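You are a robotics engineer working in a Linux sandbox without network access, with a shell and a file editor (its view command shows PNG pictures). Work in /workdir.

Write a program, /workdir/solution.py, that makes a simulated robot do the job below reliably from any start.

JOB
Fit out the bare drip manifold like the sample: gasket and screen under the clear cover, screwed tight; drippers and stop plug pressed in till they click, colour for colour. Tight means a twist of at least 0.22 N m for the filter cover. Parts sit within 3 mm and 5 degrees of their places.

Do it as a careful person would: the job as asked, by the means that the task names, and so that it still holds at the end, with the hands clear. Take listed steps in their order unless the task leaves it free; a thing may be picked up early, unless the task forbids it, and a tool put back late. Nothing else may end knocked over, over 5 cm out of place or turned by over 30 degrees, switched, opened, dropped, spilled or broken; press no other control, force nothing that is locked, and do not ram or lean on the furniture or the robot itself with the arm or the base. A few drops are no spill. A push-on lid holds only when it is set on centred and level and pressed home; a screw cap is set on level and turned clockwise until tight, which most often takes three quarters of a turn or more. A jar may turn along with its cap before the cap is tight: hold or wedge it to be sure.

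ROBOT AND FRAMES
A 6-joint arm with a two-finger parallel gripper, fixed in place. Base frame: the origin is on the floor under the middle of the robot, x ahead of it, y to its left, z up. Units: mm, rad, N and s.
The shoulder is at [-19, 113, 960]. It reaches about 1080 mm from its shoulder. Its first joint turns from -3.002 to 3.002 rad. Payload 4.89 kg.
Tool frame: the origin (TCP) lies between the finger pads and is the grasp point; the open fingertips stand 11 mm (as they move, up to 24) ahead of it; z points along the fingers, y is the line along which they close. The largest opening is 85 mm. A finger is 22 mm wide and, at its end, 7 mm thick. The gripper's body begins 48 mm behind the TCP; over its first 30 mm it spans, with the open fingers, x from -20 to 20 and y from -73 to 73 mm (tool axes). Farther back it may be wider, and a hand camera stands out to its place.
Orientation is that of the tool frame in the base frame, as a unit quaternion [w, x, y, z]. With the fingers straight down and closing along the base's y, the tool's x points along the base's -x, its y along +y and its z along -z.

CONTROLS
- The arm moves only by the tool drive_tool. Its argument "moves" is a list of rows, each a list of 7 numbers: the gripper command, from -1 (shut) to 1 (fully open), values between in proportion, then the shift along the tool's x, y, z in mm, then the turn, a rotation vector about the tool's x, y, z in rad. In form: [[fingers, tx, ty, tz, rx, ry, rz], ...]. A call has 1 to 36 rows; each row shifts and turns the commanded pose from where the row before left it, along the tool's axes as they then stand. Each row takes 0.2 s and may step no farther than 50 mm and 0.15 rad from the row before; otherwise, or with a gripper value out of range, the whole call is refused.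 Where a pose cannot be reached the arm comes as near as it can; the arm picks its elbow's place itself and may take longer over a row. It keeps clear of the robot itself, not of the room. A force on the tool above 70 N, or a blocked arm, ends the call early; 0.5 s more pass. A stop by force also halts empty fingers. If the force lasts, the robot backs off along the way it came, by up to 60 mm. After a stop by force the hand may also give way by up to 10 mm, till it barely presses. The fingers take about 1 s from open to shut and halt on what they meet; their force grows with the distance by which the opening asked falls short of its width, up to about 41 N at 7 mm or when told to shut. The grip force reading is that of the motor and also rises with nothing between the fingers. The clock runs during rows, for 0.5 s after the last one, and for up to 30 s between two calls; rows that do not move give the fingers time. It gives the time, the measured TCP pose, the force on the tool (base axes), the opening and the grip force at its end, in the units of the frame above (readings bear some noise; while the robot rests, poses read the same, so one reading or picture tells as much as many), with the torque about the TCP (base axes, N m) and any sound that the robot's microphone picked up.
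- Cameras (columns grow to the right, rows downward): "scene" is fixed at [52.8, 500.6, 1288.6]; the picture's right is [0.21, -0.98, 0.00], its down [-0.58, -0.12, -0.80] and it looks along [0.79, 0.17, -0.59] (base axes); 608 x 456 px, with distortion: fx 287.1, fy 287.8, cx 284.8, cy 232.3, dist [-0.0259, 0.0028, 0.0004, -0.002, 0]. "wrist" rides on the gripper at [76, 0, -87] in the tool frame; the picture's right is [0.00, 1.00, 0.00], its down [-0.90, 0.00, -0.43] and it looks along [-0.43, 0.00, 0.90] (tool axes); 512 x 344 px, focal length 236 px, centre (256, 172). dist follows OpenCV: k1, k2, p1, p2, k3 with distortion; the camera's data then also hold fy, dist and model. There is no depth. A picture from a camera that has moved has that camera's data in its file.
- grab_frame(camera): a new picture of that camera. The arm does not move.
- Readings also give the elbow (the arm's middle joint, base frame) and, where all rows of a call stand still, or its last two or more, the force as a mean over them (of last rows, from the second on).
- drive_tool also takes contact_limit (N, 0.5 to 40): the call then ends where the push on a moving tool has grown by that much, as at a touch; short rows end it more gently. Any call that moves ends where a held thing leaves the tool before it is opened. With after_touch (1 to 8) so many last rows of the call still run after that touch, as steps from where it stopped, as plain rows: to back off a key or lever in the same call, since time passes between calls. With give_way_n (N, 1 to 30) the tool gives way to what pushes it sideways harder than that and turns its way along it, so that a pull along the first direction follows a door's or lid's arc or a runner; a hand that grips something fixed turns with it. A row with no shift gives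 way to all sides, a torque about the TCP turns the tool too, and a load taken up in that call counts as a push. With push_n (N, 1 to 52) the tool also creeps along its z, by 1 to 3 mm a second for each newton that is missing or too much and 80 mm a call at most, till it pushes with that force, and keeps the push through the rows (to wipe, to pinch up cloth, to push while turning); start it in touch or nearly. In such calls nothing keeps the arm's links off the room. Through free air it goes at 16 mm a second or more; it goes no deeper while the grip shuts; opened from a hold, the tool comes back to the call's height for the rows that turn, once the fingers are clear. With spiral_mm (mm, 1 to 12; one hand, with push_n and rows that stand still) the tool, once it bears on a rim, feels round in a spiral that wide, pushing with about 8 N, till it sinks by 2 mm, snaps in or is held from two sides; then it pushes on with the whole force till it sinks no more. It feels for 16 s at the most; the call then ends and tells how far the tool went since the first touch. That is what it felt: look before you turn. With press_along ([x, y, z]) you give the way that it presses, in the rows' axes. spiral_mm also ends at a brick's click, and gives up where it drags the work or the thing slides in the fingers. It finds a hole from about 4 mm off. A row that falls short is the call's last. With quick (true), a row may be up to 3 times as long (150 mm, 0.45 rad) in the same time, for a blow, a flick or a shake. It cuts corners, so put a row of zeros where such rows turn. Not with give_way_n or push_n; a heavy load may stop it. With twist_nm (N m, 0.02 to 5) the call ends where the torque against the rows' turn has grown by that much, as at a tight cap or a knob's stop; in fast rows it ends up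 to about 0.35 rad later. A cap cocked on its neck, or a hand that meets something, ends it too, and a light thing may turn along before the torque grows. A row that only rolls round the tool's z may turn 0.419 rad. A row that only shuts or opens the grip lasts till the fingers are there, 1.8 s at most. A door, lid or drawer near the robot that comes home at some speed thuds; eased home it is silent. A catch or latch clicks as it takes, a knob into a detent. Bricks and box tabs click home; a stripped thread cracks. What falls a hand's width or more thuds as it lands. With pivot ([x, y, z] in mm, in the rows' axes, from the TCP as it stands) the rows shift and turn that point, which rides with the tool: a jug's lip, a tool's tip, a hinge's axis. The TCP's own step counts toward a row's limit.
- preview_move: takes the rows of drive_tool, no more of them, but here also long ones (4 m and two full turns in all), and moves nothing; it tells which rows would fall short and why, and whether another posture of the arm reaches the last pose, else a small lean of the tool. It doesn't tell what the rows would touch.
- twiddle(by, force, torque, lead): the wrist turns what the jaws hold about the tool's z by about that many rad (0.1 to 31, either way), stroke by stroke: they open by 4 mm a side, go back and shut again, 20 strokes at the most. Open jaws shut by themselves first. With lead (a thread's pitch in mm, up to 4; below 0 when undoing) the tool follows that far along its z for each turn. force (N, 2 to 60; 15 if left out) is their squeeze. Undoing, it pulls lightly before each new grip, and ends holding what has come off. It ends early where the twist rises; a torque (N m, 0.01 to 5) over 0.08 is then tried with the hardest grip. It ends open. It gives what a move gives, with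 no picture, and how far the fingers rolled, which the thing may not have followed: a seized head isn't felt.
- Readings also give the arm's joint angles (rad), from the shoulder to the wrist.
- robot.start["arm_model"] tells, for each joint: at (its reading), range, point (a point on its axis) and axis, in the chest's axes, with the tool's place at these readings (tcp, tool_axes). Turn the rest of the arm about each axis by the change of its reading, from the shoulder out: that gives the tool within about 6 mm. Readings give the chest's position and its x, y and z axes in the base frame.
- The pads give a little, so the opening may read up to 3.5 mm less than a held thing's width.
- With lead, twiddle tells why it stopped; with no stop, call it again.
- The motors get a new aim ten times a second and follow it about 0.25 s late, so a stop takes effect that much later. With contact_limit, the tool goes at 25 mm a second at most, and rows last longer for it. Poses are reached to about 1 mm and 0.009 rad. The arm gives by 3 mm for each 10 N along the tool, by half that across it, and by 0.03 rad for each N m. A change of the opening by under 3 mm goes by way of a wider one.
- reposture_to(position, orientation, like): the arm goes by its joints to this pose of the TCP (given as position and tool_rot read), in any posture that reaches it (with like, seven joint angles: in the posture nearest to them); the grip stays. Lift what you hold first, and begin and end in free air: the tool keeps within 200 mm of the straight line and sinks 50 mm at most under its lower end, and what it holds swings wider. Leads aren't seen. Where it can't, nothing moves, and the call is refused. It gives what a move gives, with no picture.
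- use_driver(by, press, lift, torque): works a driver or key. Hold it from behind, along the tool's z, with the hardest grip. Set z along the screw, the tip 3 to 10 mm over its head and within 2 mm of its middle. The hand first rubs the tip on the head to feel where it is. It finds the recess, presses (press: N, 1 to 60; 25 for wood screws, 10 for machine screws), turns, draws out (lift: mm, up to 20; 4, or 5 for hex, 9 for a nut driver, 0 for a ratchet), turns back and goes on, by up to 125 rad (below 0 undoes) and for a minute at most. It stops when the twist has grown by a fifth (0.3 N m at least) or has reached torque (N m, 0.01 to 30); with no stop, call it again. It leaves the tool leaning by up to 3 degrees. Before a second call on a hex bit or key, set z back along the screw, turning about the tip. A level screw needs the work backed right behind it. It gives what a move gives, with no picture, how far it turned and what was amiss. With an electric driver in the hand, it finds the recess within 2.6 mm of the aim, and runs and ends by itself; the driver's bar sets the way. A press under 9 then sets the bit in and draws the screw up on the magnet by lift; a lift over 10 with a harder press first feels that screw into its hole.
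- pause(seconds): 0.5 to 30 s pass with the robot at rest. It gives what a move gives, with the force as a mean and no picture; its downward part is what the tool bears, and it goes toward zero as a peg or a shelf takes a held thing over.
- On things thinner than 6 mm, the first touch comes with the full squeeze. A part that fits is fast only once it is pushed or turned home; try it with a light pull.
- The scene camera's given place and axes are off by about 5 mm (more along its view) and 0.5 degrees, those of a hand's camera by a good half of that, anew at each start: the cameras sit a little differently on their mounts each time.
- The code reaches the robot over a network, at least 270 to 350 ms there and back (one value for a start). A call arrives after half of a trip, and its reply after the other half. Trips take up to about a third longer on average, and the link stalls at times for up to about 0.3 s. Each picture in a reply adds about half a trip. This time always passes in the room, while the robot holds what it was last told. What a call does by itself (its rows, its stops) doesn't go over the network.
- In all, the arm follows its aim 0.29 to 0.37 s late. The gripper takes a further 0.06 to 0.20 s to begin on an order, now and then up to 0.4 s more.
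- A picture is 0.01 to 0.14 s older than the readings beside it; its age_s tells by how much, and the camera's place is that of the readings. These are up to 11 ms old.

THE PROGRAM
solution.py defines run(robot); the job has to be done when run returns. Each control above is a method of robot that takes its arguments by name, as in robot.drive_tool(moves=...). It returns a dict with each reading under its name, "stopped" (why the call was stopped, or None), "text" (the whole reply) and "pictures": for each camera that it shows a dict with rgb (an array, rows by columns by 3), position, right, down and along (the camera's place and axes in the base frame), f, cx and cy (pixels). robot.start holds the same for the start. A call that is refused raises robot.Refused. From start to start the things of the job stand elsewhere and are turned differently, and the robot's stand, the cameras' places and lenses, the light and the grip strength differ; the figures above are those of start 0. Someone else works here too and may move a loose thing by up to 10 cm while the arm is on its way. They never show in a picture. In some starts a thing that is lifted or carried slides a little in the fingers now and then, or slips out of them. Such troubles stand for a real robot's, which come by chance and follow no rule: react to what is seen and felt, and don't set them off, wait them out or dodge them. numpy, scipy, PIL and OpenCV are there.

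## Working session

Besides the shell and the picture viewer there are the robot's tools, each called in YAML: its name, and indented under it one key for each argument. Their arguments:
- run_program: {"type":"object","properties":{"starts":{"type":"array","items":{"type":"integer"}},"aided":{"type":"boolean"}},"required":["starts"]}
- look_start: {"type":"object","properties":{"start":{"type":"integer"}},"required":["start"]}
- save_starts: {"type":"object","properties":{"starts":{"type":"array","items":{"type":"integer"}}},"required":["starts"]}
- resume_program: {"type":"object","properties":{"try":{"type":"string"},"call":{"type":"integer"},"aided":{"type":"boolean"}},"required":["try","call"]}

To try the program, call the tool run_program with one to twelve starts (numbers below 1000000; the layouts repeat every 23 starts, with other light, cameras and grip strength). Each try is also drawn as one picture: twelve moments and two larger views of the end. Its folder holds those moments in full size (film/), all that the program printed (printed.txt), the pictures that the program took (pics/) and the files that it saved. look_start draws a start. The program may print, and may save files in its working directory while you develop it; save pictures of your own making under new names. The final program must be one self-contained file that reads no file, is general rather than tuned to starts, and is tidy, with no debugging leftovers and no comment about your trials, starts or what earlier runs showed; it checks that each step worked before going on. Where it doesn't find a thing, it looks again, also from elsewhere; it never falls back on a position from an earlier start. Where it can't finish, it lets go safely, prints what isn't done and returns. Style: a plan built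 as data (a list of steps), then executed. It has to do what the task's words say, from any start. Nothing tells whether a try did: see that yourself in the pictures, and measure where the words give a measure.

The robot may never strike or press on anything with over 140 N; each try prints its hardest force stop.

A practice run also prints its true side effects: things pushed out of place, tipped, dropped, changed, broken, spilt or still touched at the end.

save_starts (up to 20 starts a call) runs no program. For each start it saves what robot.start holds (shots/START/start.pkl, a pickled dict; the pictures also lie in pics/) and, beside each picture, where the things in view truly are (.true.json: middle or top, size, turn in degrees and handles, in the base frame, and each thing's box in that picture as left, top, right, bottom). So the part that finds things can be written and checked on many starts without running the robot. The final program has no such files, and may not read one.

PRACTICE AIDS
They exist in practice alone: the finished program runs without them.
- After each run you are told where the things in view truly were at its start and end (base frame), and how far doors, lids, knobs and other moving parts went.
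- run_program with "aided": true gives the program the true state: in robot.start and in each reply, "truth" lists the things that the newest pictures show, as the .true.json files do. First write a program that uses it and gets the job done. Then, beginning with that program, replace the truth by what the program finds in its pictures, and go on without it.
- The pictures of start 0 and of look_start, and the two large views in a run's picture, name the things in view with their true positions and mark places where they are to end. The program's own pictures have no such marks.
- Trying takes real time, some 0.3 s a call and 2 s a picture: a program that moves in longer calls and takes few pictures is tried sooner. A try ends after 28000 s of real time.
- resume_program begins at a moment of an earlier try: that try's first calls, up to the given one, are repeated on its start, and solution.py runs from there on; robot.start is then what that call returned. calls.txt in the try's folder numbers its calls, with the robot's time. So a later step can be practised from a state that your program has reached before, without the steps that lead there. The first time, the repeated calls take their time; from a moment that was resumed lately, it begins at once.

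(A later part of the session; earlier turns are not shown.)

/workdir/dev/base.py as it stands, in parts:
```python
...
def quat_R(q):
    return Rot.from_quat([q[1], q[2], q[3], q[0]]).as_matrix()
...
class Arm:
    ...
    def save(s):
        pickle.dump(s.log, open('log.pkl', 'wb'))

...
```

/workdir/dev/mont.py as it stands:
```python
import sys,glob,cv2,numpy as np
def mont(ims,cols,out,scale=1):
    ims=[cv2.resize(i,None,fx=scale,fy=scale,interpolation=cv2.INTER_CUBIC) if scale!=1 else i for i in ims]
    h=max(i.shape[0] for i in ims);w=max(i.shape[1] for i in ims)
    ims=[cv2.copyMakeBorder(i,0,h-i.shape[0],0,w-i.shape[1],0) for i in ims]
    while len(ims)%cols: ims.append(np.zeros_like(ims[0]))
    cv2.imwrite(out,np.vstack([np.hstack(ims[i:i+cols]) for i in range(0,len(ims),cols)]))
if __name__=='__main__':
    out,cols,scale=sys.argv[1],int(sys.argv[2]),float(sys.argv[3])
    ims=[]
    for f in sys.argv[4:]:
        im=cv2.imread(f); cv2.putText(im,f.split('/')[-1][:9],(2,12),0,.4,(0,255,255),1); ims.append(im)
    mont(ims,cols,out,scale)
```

View /workdir/v/a.png

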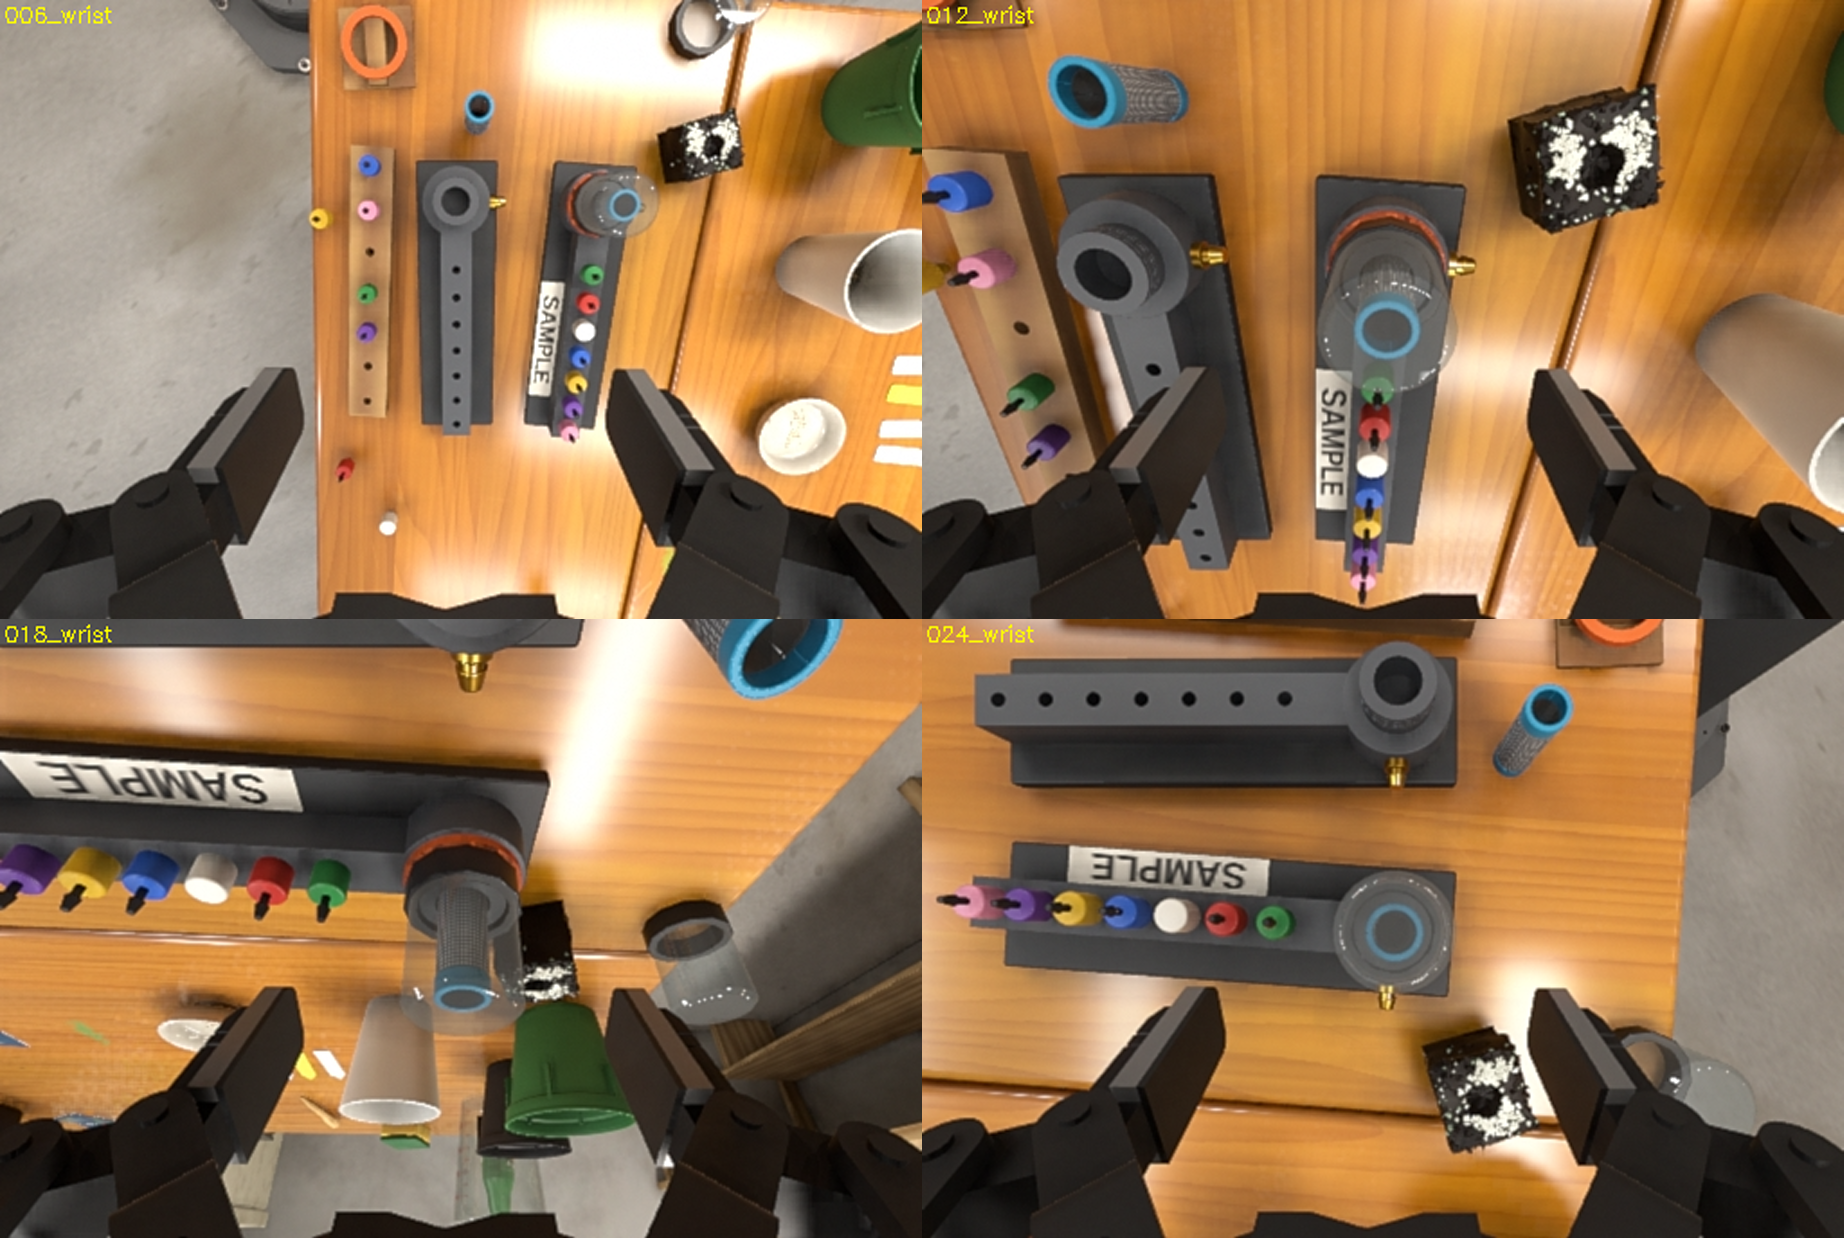

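View /workdir/v/b.png

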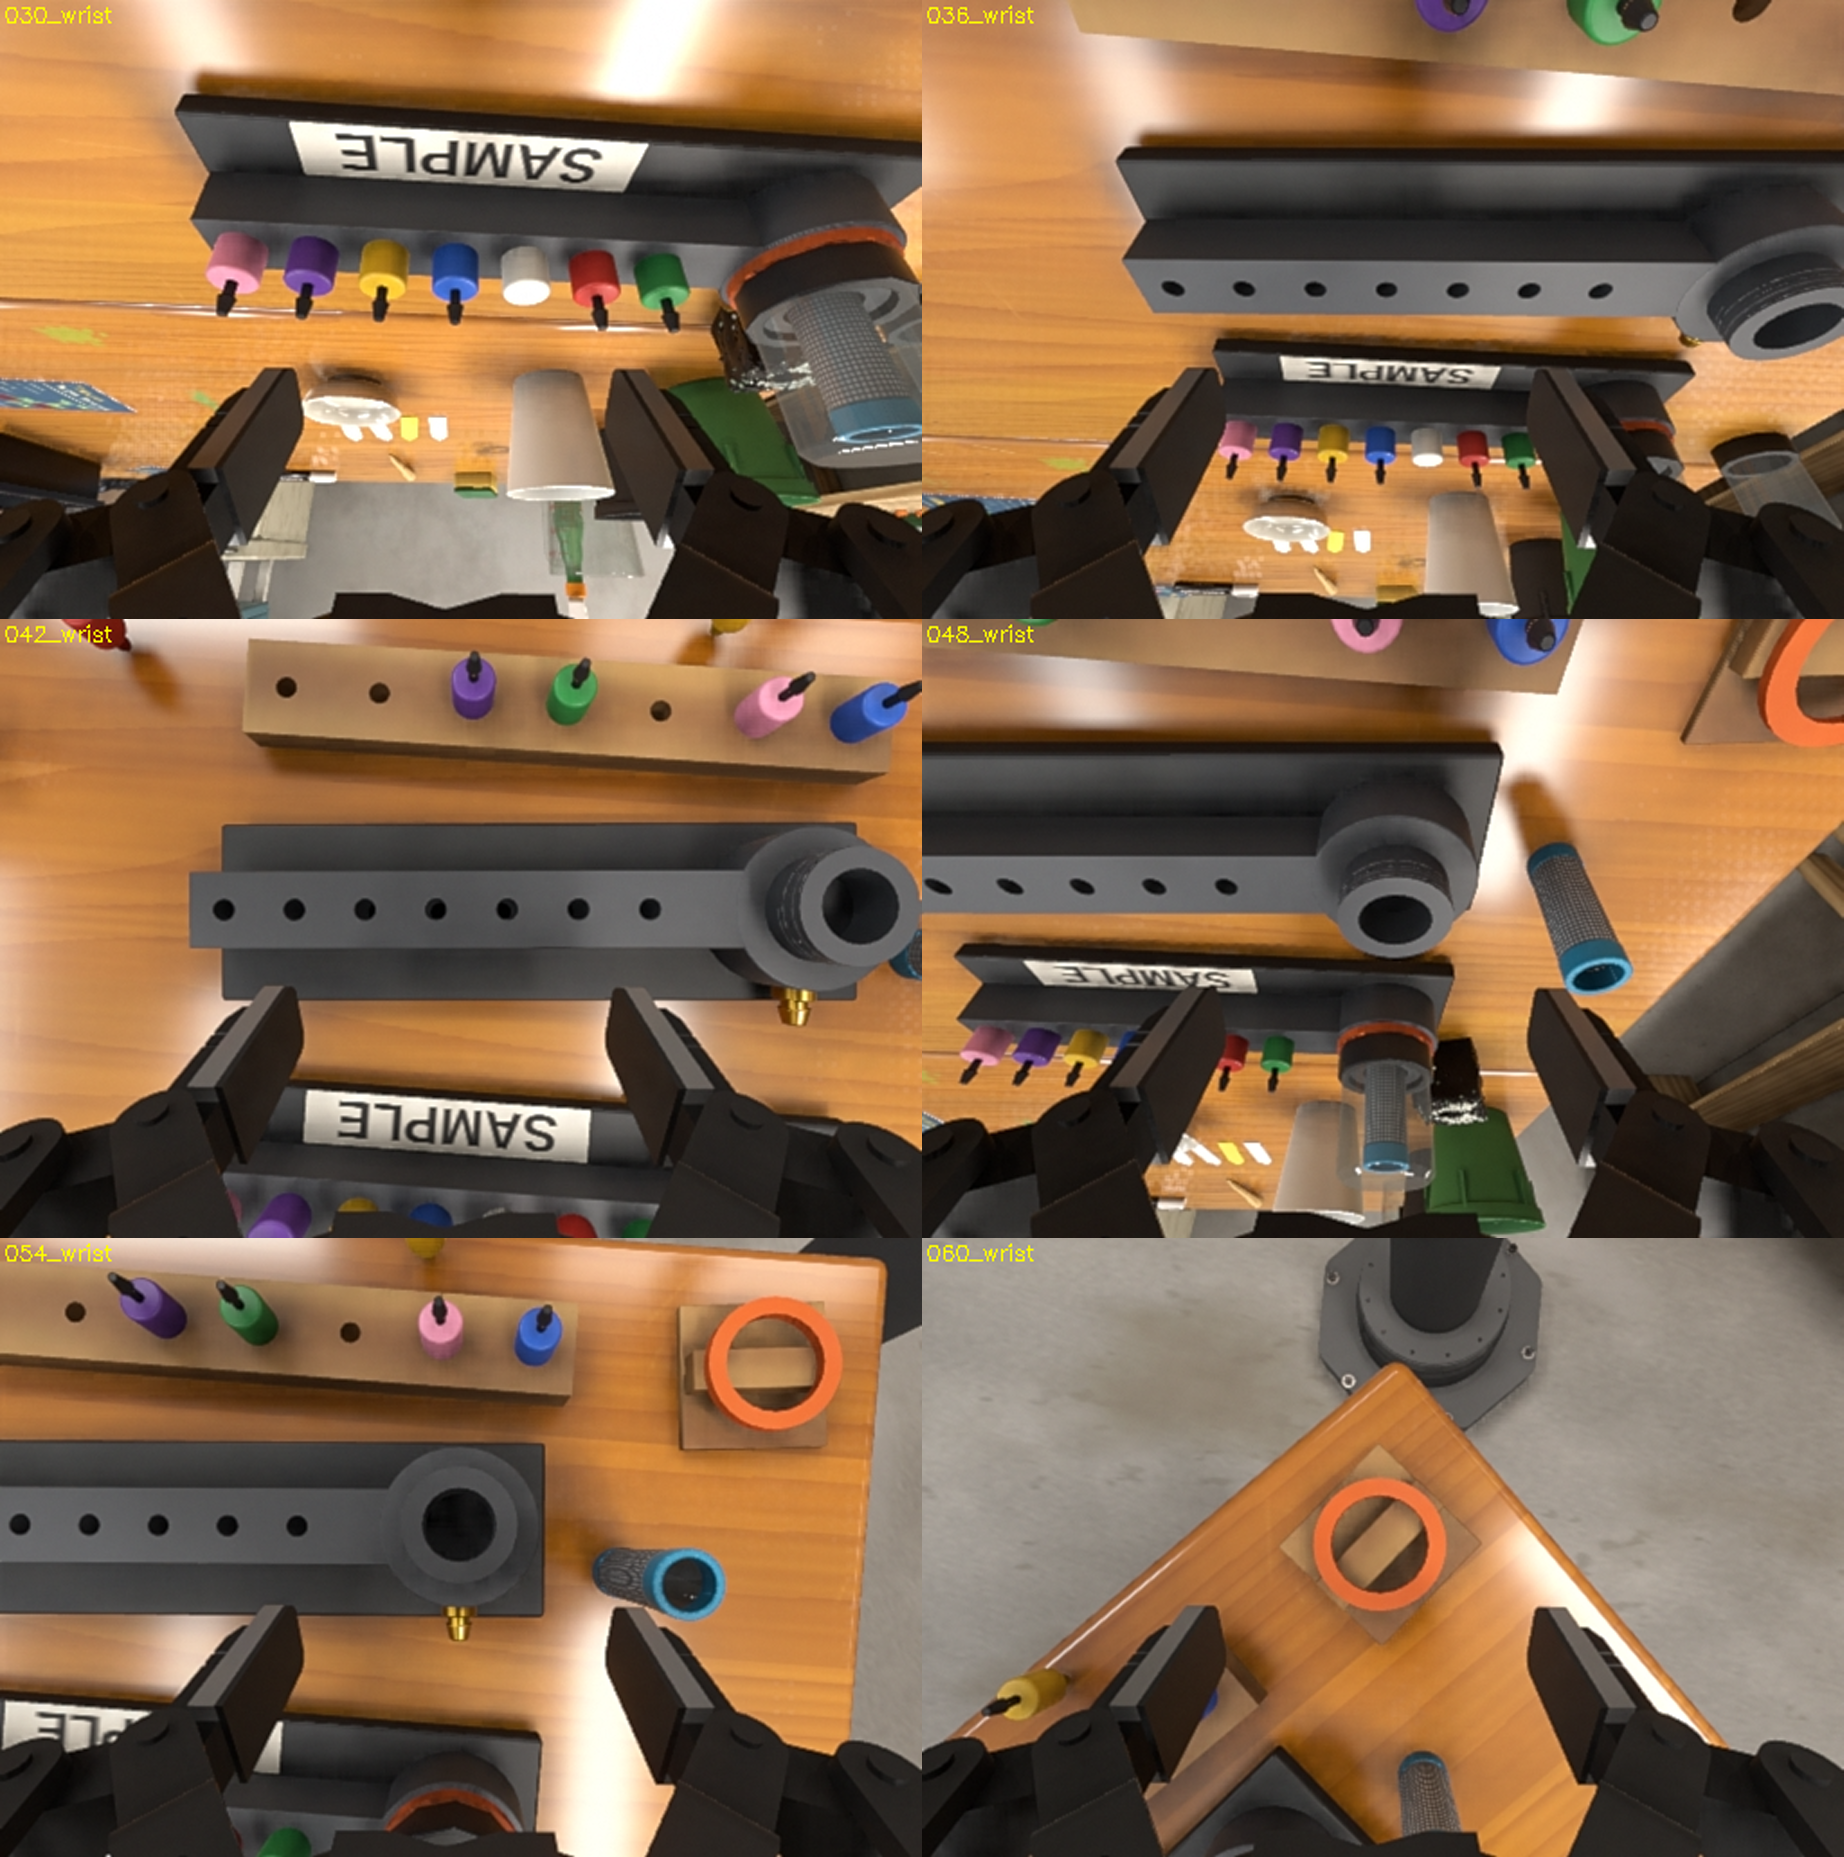

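View /workdir/v/c.png

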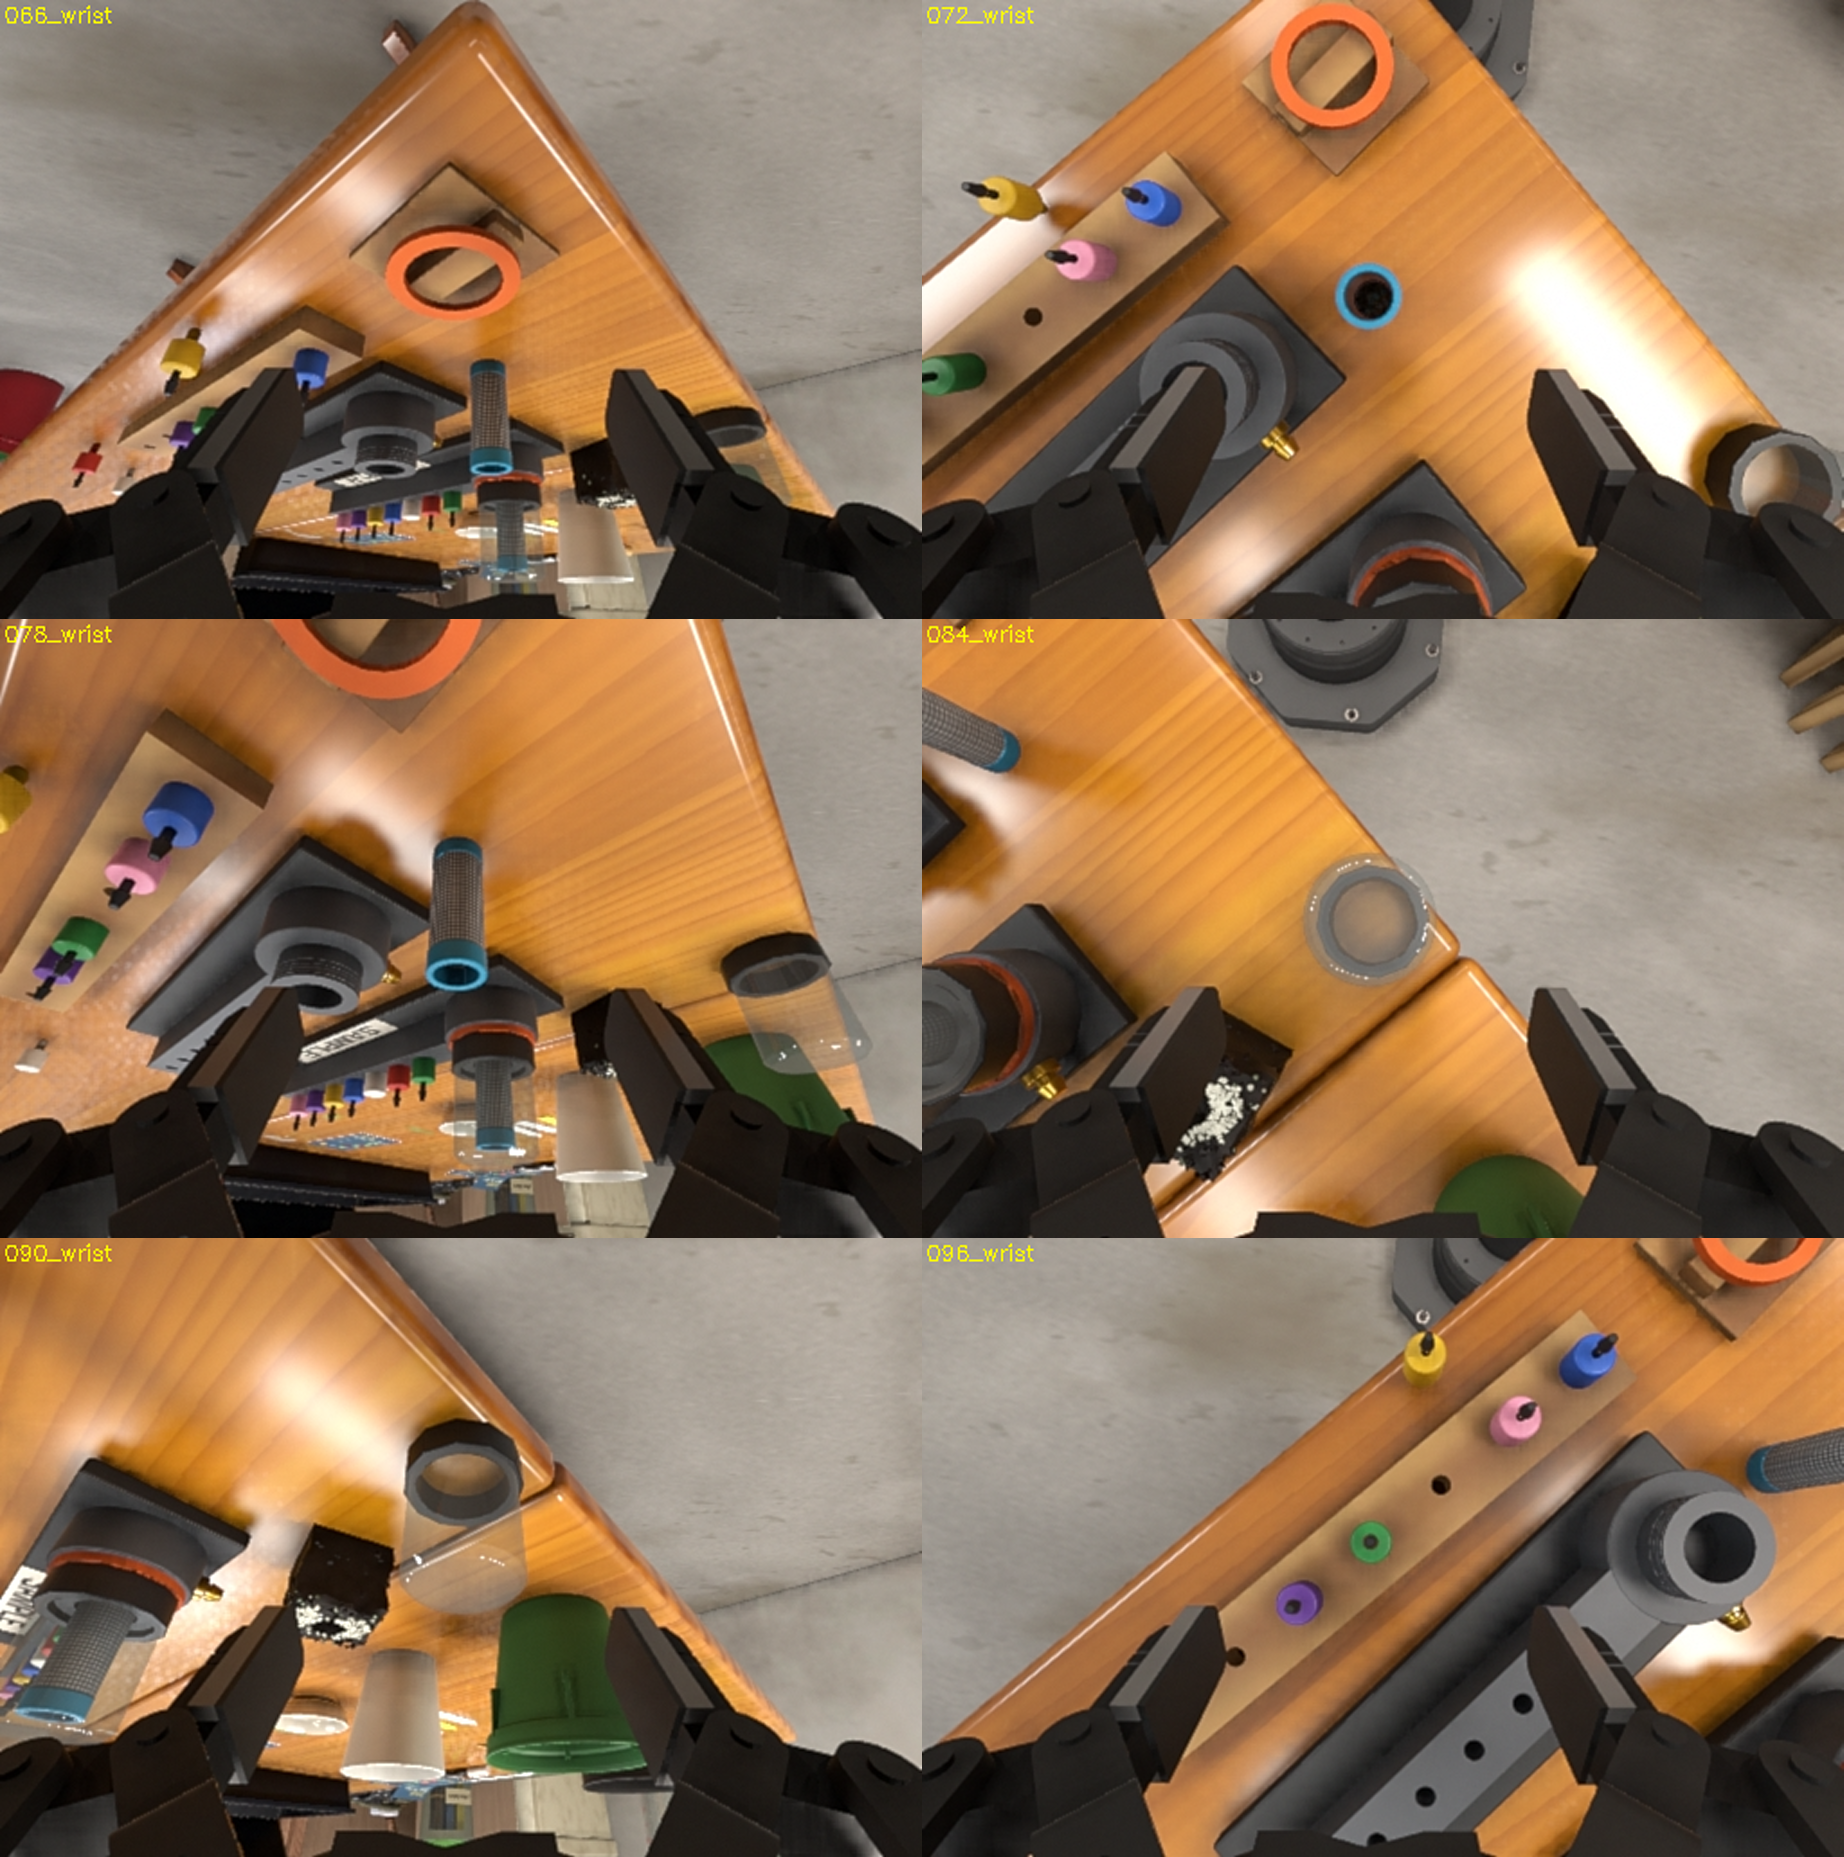

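```bash
cd /workdir; F=(runs/004_start17/pics/*_wrist.png); python3 dev/mont.py v/a.png 2 1.8 ${F[@]:17:5}; python3 - <<'EOF'
import pickle
L=pickle.load(open('/workdir/runs/004_start17/log.pkl','rb'))
for n,f,l in L[:3]:
    print(n,f.keys()); print({k:v for k,v in f['pictures']['wrist'].items() if k!='rgb'}); print(l['position'],l['tool_rot'])
print(L[0][1]['truth'])
EOF
```

```text
over dict_keys(['stopped', 'text', 'taken', 'truth', 'pictures'])
{'position': array([ 381.1, -492.7, 1132.3]), 'right': array([ 0.9975,  0.0705, -0.0048]), 'down': array([ 0.0696, -0.967 ,  0.2448]), 'along': array([ 0.0126, -0.2446, -0.9695]), 'f': 236.4, 'cx': 256.0, 'cy': 172.0, 'age_s': 0.038}
[384.2, -550.0, 1032.7] [-0.073, 0.679, 0.728, 0.066]
sfilter dict_keys(['stopped', 'text', 'taken', 'truth', 'pictures'])
{'position': array([ 484.8, -421.8,  952.5]), 'right': array([ 0.9976,  0.0693, -0.001 ]), 'down': array([ 0.0628, -0.8997,  0.4319]), 'along': array([ 0.029 , -0.4309, -0.9019]), 'f': 236.4, 'cx': 256.0, 'cy': 172.0, 'age_s': 0.045}
[489.4, -497.7, 866.2] [0.001, 0.683, 0.731, 0.0]
sfilter dict_keys(['stopped', 'text', 'taken', 'truth', 'pictures'])
{'position': array([ 350.3, -504. ,  898.4]), 'right': array([-0.0718,  0.9974,  0.003 ]), 'down': array([0.583 , 0.0395, 0.8115]), 'along': array([ 0.8093,  0.06  , -0.5843]), 'f': 236.4, 'cx': 256.0, 'cy': 172.0, 'age_s': 0.038}
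[458.4, -494.9, 860.3] [0.249, -0.034, 0.968, 0.011]
[{'name': 'bare drip manifold', 'centre': [386.0, -585.0, 764.0], 'size': [248.0, 76.0, 49.0], 'yaw': -86.0, 'tilt': 0, 'foot_top_z': [740.0, 789.0]}, {'name': 'gasket', 'centre': [303.0, -379.0, 754.0], 'size': [51.0, 51.0, 4.0], 'yaw': -174.0, 'tilt': 0, 'foot_top_z': [752.0, 756.0]}, {'name': 'filter screen', 'centre': [389.0, -428.0, 769.0], 'size': [21.0, 21.0, 58.0], 'yaw': -121.0, 'tilt': 0, 'foot_top_z': [740.0, 798.0]}, {'name': 'filter cover', 'centre': [561.0, -346.0, 770.0], 'size': [49.0, 49.0, 60.0], 'yaw': -154.0, 'tilt': 0, 'foot_top_z': [740.0, 800.0]}, {'name': 'dripper', 'centre': [303.0, -580.0, 762.0], 'size': [16.0, 16.0, 36.0], 'yaw': 180.0, 'tilt': 0, 'foot_top_z': [744.0, 780.0]}, {'name': 'dripper', 'centre': [283.0, -763.0, 758.0], 'size': [16.0, 16.0, 36.0], 'yaw': 42.0, 'tilt': 0, 'foot_top_z': [740.0, 776.0]}, {'name': 'stop plug', 'centre': [328.0, -823.0, 752.0], 'size': [16.0, 16.0, 24.0], 'yaw': 16.0, 'tilt': 0, 'foot_top_z': [740.0, 764.0]}, {'name': 'dripper', 'centre': [303.0, -472.0, 762.0], 'size': [16.0, 16.0, 36.0], 'yaw': 180.0, 'tilt': 0, 'foot_top_z': [744.0, 780.0]}, {'name': 'dripper', 'centre': [261.0, -518.0, 758.0], 'size': [16.0, 16.0, 36.0], 'yaw': 88.0, 'tilt': 0, 'foot_top_z': [740.0, 776.0]}, {'name': 'dripper', 'centre': [303.0, -616.0, 762.0], 'size': [16.0, 16.0, 36.0], 'yaw': 180.0, 'tilt': 0, 'foot_top_z': [744.0, 780.0]}, {'name': 'dripper', 'centre': [303.0, -508.0, 762.0], 'size': [16.0, 16.0, 36.0], 'yaw': 180.0, 'tilt': 0, 'foot_top_z': [744.0, 780.0]}, {'name': 'sample drip manifold', 'centre': [495.0, -580.0, 789.0], 'size': [248.0, 76.0, 98.0], 'yaw': -90.0, 'tilt': 0, 'foot_top_z': [740.0, 838.0]}, {'name': 'dripper holder', 'centre': [303.0, -580.0, 747.0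], 'size': [248.0, 36.0, 14.0], 'yaw': -90.0, 'tilt': 0, 'foot_top_z': [740.0, 754.0]}, {'name': 'gasket rest', 'centre': [303.0, -379.0, 746.0], 'size': [60.0, 60.0, 12.0], 'yaw': -84.0, 'tilt': 0, 'foot_top_z': [740.0, 752.0]}, {'name': 'mouldy soil block', 'centre': [570.0, -440.0, 761.0], 'size': [45.0, 45.0, 43.0], 'yaw': -160.0, 'tilt': 0, 'foot_top_z': [740.0, 783.0]}, {'name': 'vermiculite cup', 'centre': [700.0, -530.0, 783.0], 'size': [76.0, 74.0, 85.0], 'yaw': 180.0, 'tilt': 0, 'foot_top_z': [740.0, 825.0]}]
```

View /workdir/v/a.png

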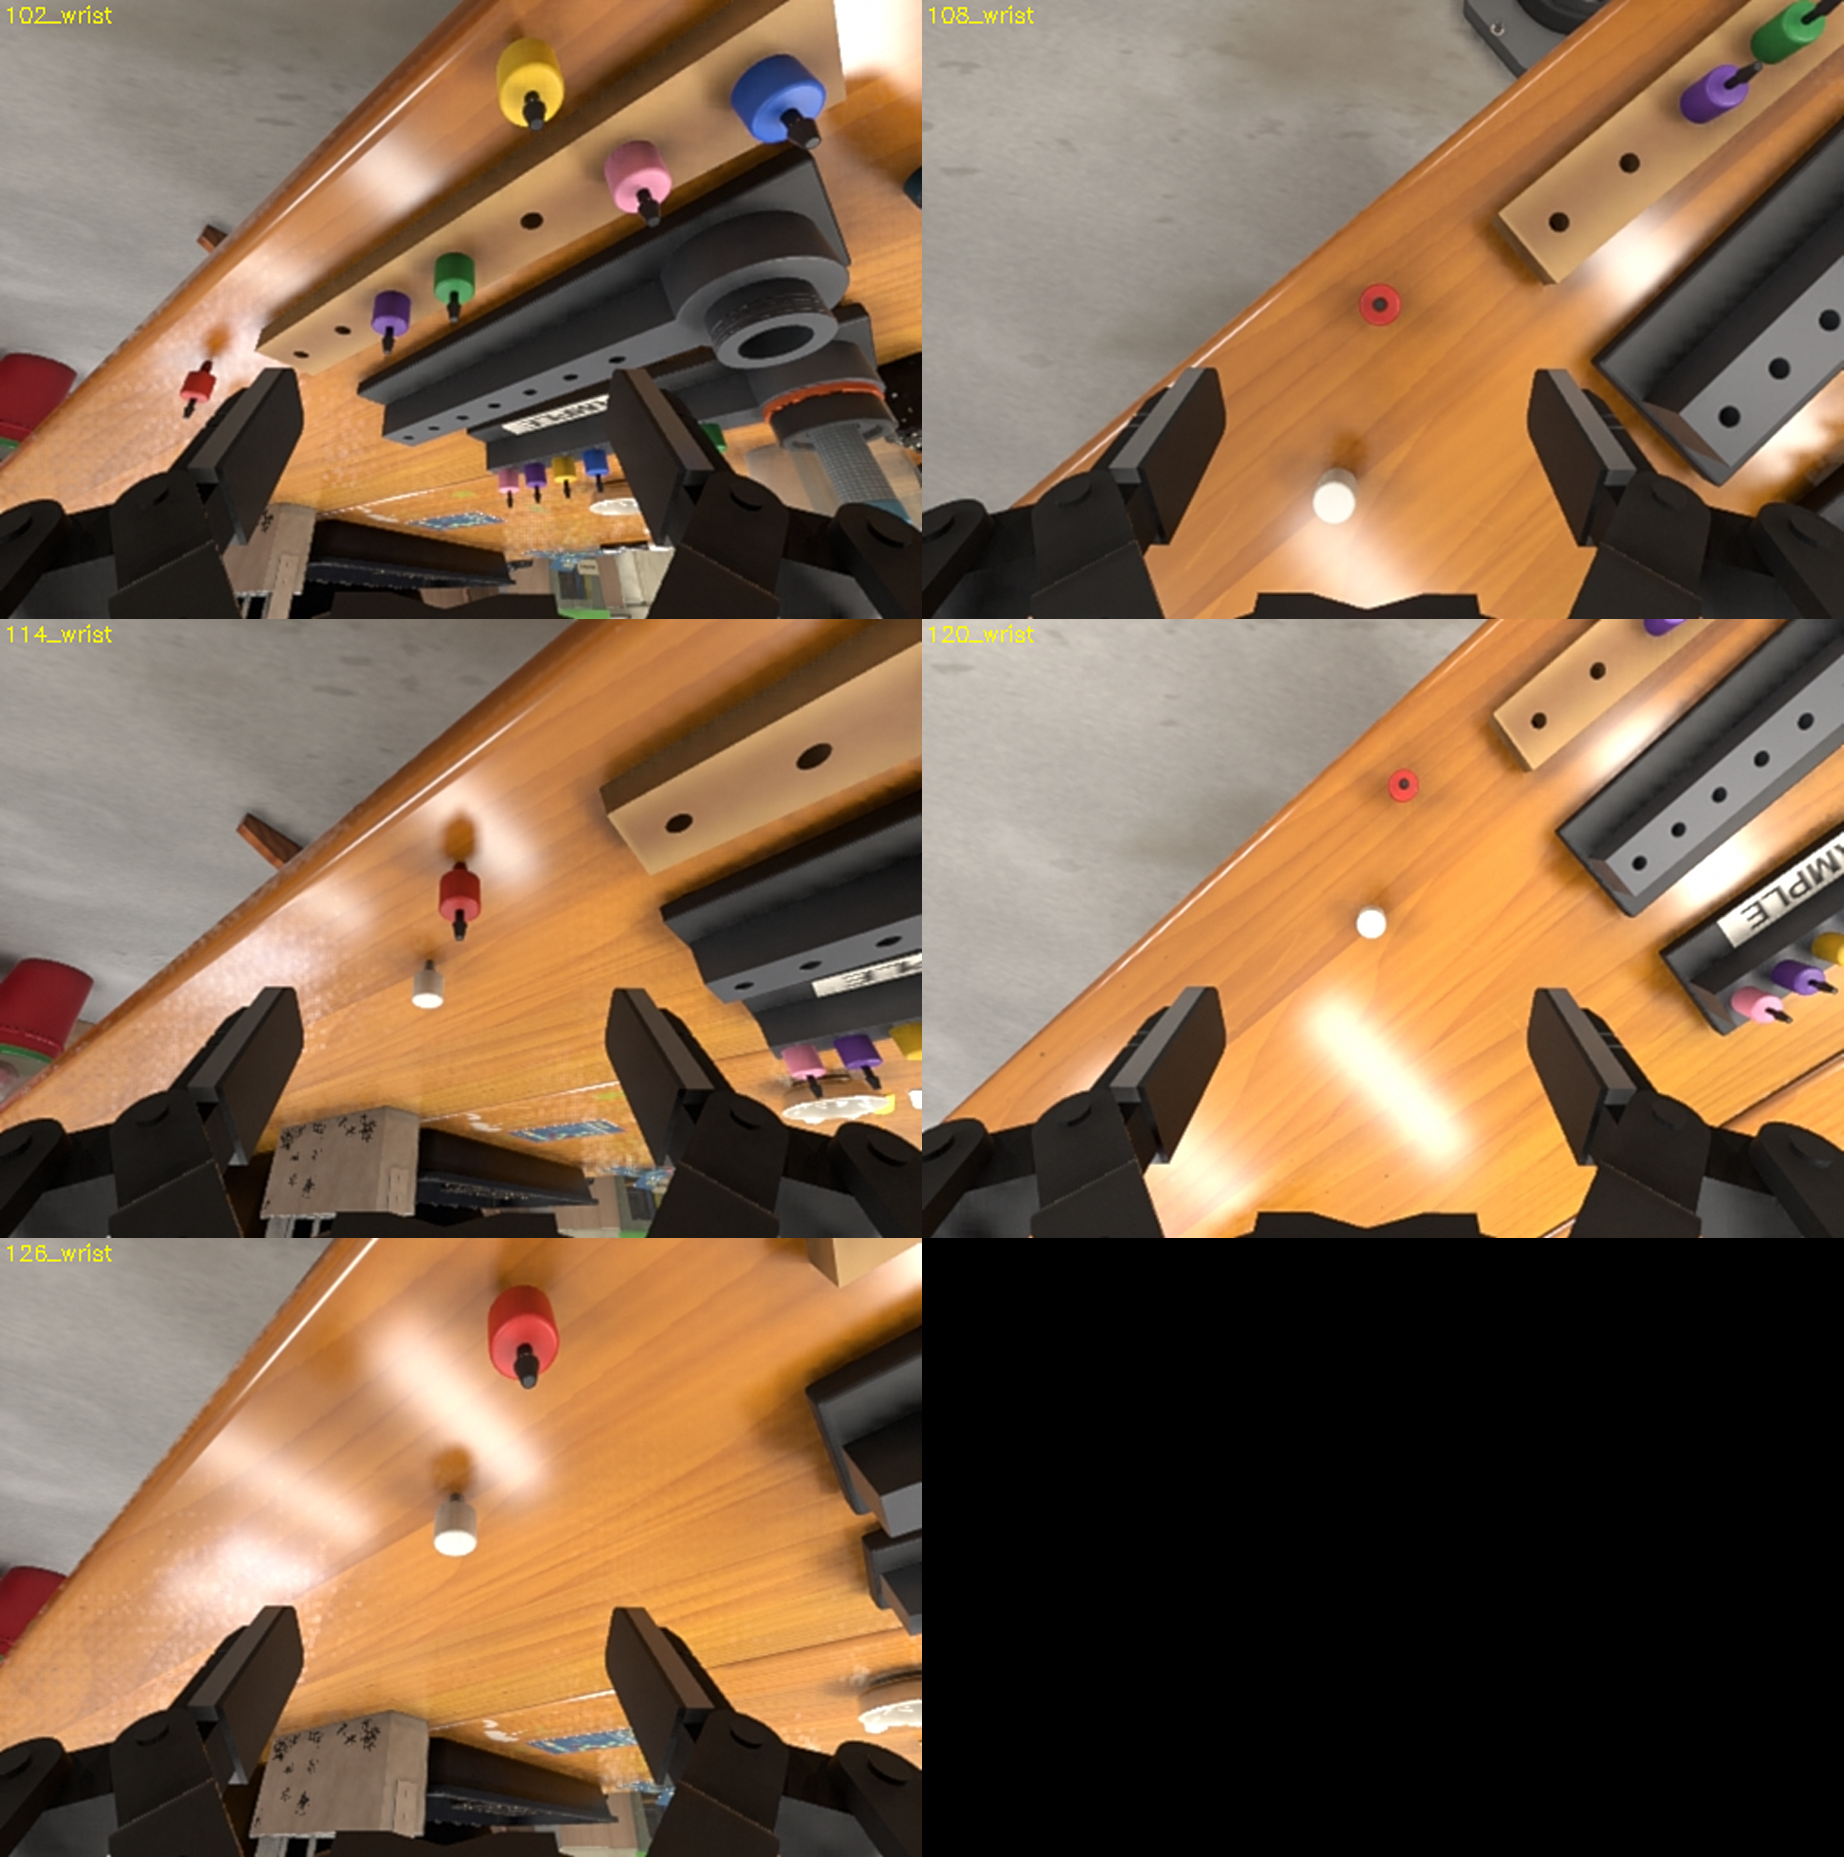

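```bash
cd /workdir; cat > dev/meas.py <<'EOF'
import sys; sys.path.insert(0,'/workdir/dev')
from base import *
from scipy.optimize import least_squares
L=pickle.load(open('/workdir/runs/004_start17/log.pkl','rb'))
P=[f['pictures']['wrist'] for n,f,l in L]
def cam(p,e=np.zeros(7)):
    R=np.array([p['right'],p['down'],p['along']]).T
    U,_,V=np.linalg.svd(R);R=U@V
    return p['position']+R@e[:3], R@Rot.from_rotvec(e[3:6]).as_matrix(), p['f']*(1+e[6])
def proj(p,X,e=np.zeros(7)):
    c,R,f=cam(p,e); q=(np.atleast_2d(X)-c)@R
    return q[:,:2]/q[:,2:]*f+[p['cx']-.5,p['cy']-.5]
def back(p,uv,z,e=np.zeros(7)):
    c,R,f=cam(p,e); uv=np.atleast_2d(uv)
    d=np.c_[(uv-[p['cx']-.5,p['cy']-.5])/f,np.ones(len(uv))]@R.T
    return c+d*((z-c[2])/d[:,2])[:,None]
def blobs(p):
    g=cv2.cvtColor(p['rgb'],cv2.COLOR_RGB2GRAY).astype(np.float32)
    bg=cv2.morphologyEx(g,cv2.MORPH_CLOSE,cv2.getStructuringElement(cv2.MORPH_ELLIPSE,(21,21)))
    bg=cv2.medianBlur(g.astype(np.uint8),31).astype(np.float32)
    m=((g<0.55*bg)&(bg>40)).astype(np.uint8)
    n,lab,st,c=cv2.connectedComponentsWithStats(m)
    return np.array([c[i] for i in range(1,n) if 8<st[i,4]<260 and st[i,4]>0.55*st[i,2]*st[i,3]])
if __name__=='__main__':
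    for n,f,l in L[:4]:
        p=f['pictures']['wrist'];R=quat_R(l['tool_rot']);c,Rc,_=cam(p)
        print(R.T@(c-l['position']),(R.T@Rc).round(4)[:,2])
    y=np.radians(-86);u=np.array([np.cos(y),np.sin(y),0]);c=np.array([386,-585,770.])
    q=back(P[6],blobs(P[6]),770)-c
    print(np.c_[q@u,q@np.cross([0,0,1],u)].round(1))
EOF
python3 dev/meas.py
```

```text
[ 75.76615903   0.60856392 -86.44176535] [-0.4299 -0.0016  0.9029]
[ 75.91107707   0.67556    -86.41013827] [-0.4306 -0.0015  0.9025]
[ 76.60897829  -1.20512825 -85.73005372] [-4.287e-01 -4.000e-04  9.034e-01]
[ 76.96067975  -1.30680675 -86.34237678] [-0.4291  0.      0.9033]
[[  27.9  -93.1]
 [  -9.9  -90.8]
 [  94.3  -86.5]
 [  61.4  -84.2]
 [ -38.   -77.3]
 [ 101.   -67.8]
 [-105.3  -53.9]
 [  91.7   -7.7]
 [  66.7   -7.8]
 [  41.6   -7.8]
 [  16.4   -7.6]
 [ -34.    -7.5]
 [ 116.8   -7.8]
 [  -8.7   -7.5]
 [ -63.2   10. ]
 [ -19.2   82.3]]
```

```bash
cd /workdir; cat > dev/meas2.py <<'EOF'
from meas import *
y=np.radians(-86);c=np.array([386,-585,770.])
def holes(x):
    u=np.array([np.cos(x[3]),np.sin(x[3]),0]); return x[:3]+np.arange(7)[:,None]*x[4]*u
u=np.array([np.cos(y),np.sin(y),0]);v=np.cross([0,0,1],u)
x0=np.r_[c-34*u-7*v,y,25.,np.zeros(7)]
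B=[blobs(p) for p in P]
def refine(p,uv):
    g=cv2.cvtColor(p['rgb'],cv2.COLOR_RGB2GRAY).astype(np.float32)
    return uv
x=x0
for gate in (9,5,2.5):
    obs=[]
    for i,p in enumerate(P):
        if len(B[i])==0: continue
        q=proj(p,holes(x),x[5:])
        for k in range(7):
            d=np.linalg.norm(B[i]-q[k],axis=1)
            if d.min()<gate: obs.append((i,k,B[i][d.argmin()]))
    def res(x):
        H=holes(x)
        return np.r_[np.concatenate([proj(P[i],H[k],x[5:])[0]-uv for i,k,uv in obs]),x[5:8]/30,x[8:11]*10,x[11]*10]
    s=least_squares(res,x,loss='soft_l1',f_scale=.3);x=s.x
    print(len(obs),x.round(4),np.median(abs(s.fun)))
print((x[:3]-c)@u,(x[:3]-c)@v)
r=s.fun[:2*len(obs)].reshape(-1,2)
for i in sorted(set(o[0] for o in obs)):
    m=[j for j,o in enumerate(obs) if o[0]==i]; print(i,len(m),r[m].mean(0).round(2),r[m].std(0).round(2))
np.save('/workdir/dev/x17.npy',x)
EOF
cd dev; python3 meas2.py
```

```text
46 [ 3.806865e+02 -5.527366e+02  7.735096e+02 -1.500800e+00  2.401840e+01
  2.527100e+00  4.427800e+00  1.824800e+00  8.000000e-04 -5.500000e-03
 -2.200000e-03  7.800000e-03] 0.09235713647802868
57 [ 3.808198e+02 -5.526769e+02  7.736123e+02 -1.501100e+00  2.399600e+01
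  2.448100e+00  4.788100e+00  2.455000e+00  2.200000e-03 -4.700000e-03
 -2.000000e-03  3.900000e-03] 0.12844690242343404
56 [ 3.808375e+02 -5.527001e+02  7.736145e+02 -1.501000e+00  2.399540e+01
  2.396400e+00  4.832700e+00  2.474500e+00  2.400000e-03 -4.500000e-03
 -1.900000e-03  3.800000e-03] 0.12228111477440962
-32.58135689340601 -2.8968452783104004
0 3 [ 0.13 -0.2 ] [0.13 0.14]
1 3 [-0.08 -0.38] [0.1  0.17]
3 7 [-0.02  0.29] [0.05 0.09]
5 7 [ 0.07 -0.07] [0.08 0.11]
6 7 [ 0.11 -0.07] [0.11 0.1 ]
7 5 [-0.19  0.06] [0.1  0.08]
8 5 [-0.06 -0.13] [0.05 0.08]
15 3 [ 0.59 -0.01] [0.06 0.01]
16 5 [-0.17  0.24] [0.18 0.08]
17 3 [-0.31  0.2 ] [0.05 0.02]
18 3 [-0.25 -0.04] [0.18 0.03]
19 5 [ 0.31 -0.08] [0.05 0.04]
```

```bash
cd /workdir/dev; cat > meas3.py <<'EOF'
from meas import *
from scipy.ndimage import map_coordinates, gaussian_filter1d
from mont import mont
x=np.load('x17.npy'); e=x[5:]
u=np.array([np.cos(x[3]),np.sin(x[3]),0]); v=np.cross([0,0,1],u)
def circ(c,r,z,n=48):
    a=np.arange(n)*2*np.pi/n
    return np.c_[c[0]+r*np.cos(a),c[1]+r*np.sin(a),np.full(n,z)]
def over(i,curves,ctr,half=60,S=5):
    p=P[i]; q=proj(p,ctr,e)[0]
    M=np.array([[S,0,-(q[0]-half)*S],[0,S,-(q[1]-half)*S]])
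    im=cv2.warpAffine(p['rgb'][:,:,::-1],M,(2*half*S,2*half*S),flags=cv2.INTER_CUBIC)
    im=(255*(im/255.)**.7).astype(np.uint8)
    for X in curves:
        for w in proj(p,X,e):
            w=M@np.r_[w,1]; cv2.circle(im,(int(round(w[0])),int(round(w[1]))),1,(0,255,0),-1)
    return im
if __name__=='__main__':
    F=x[:3]-62*u
    cv=[circ(F,11.5,789),circ(F,18,789),circ(F,27,774),circ(F,27,746)]
    ims=[over(i,cv,F) for i in (7,8,3)]
    S=np.array([495+(-3),-580+94,800.])
    S=np.array([495,-580,0])+np.array([0,-1,0])*(-94)+np.array([1,0,0])*(-3)+[0,0,800]
    cv=[circ(S,25.5,774),circ(S,25.5,778),circ(S,24.5,792),circ(S,24.5,838),circ(S,10.5,832)]
    ims+=[over(i,cv,S) for i in (1,2,7)]
    mont(ims,3,'../v/a.png')
EOF
python3 meas3.py
```

```text
(no output)
```

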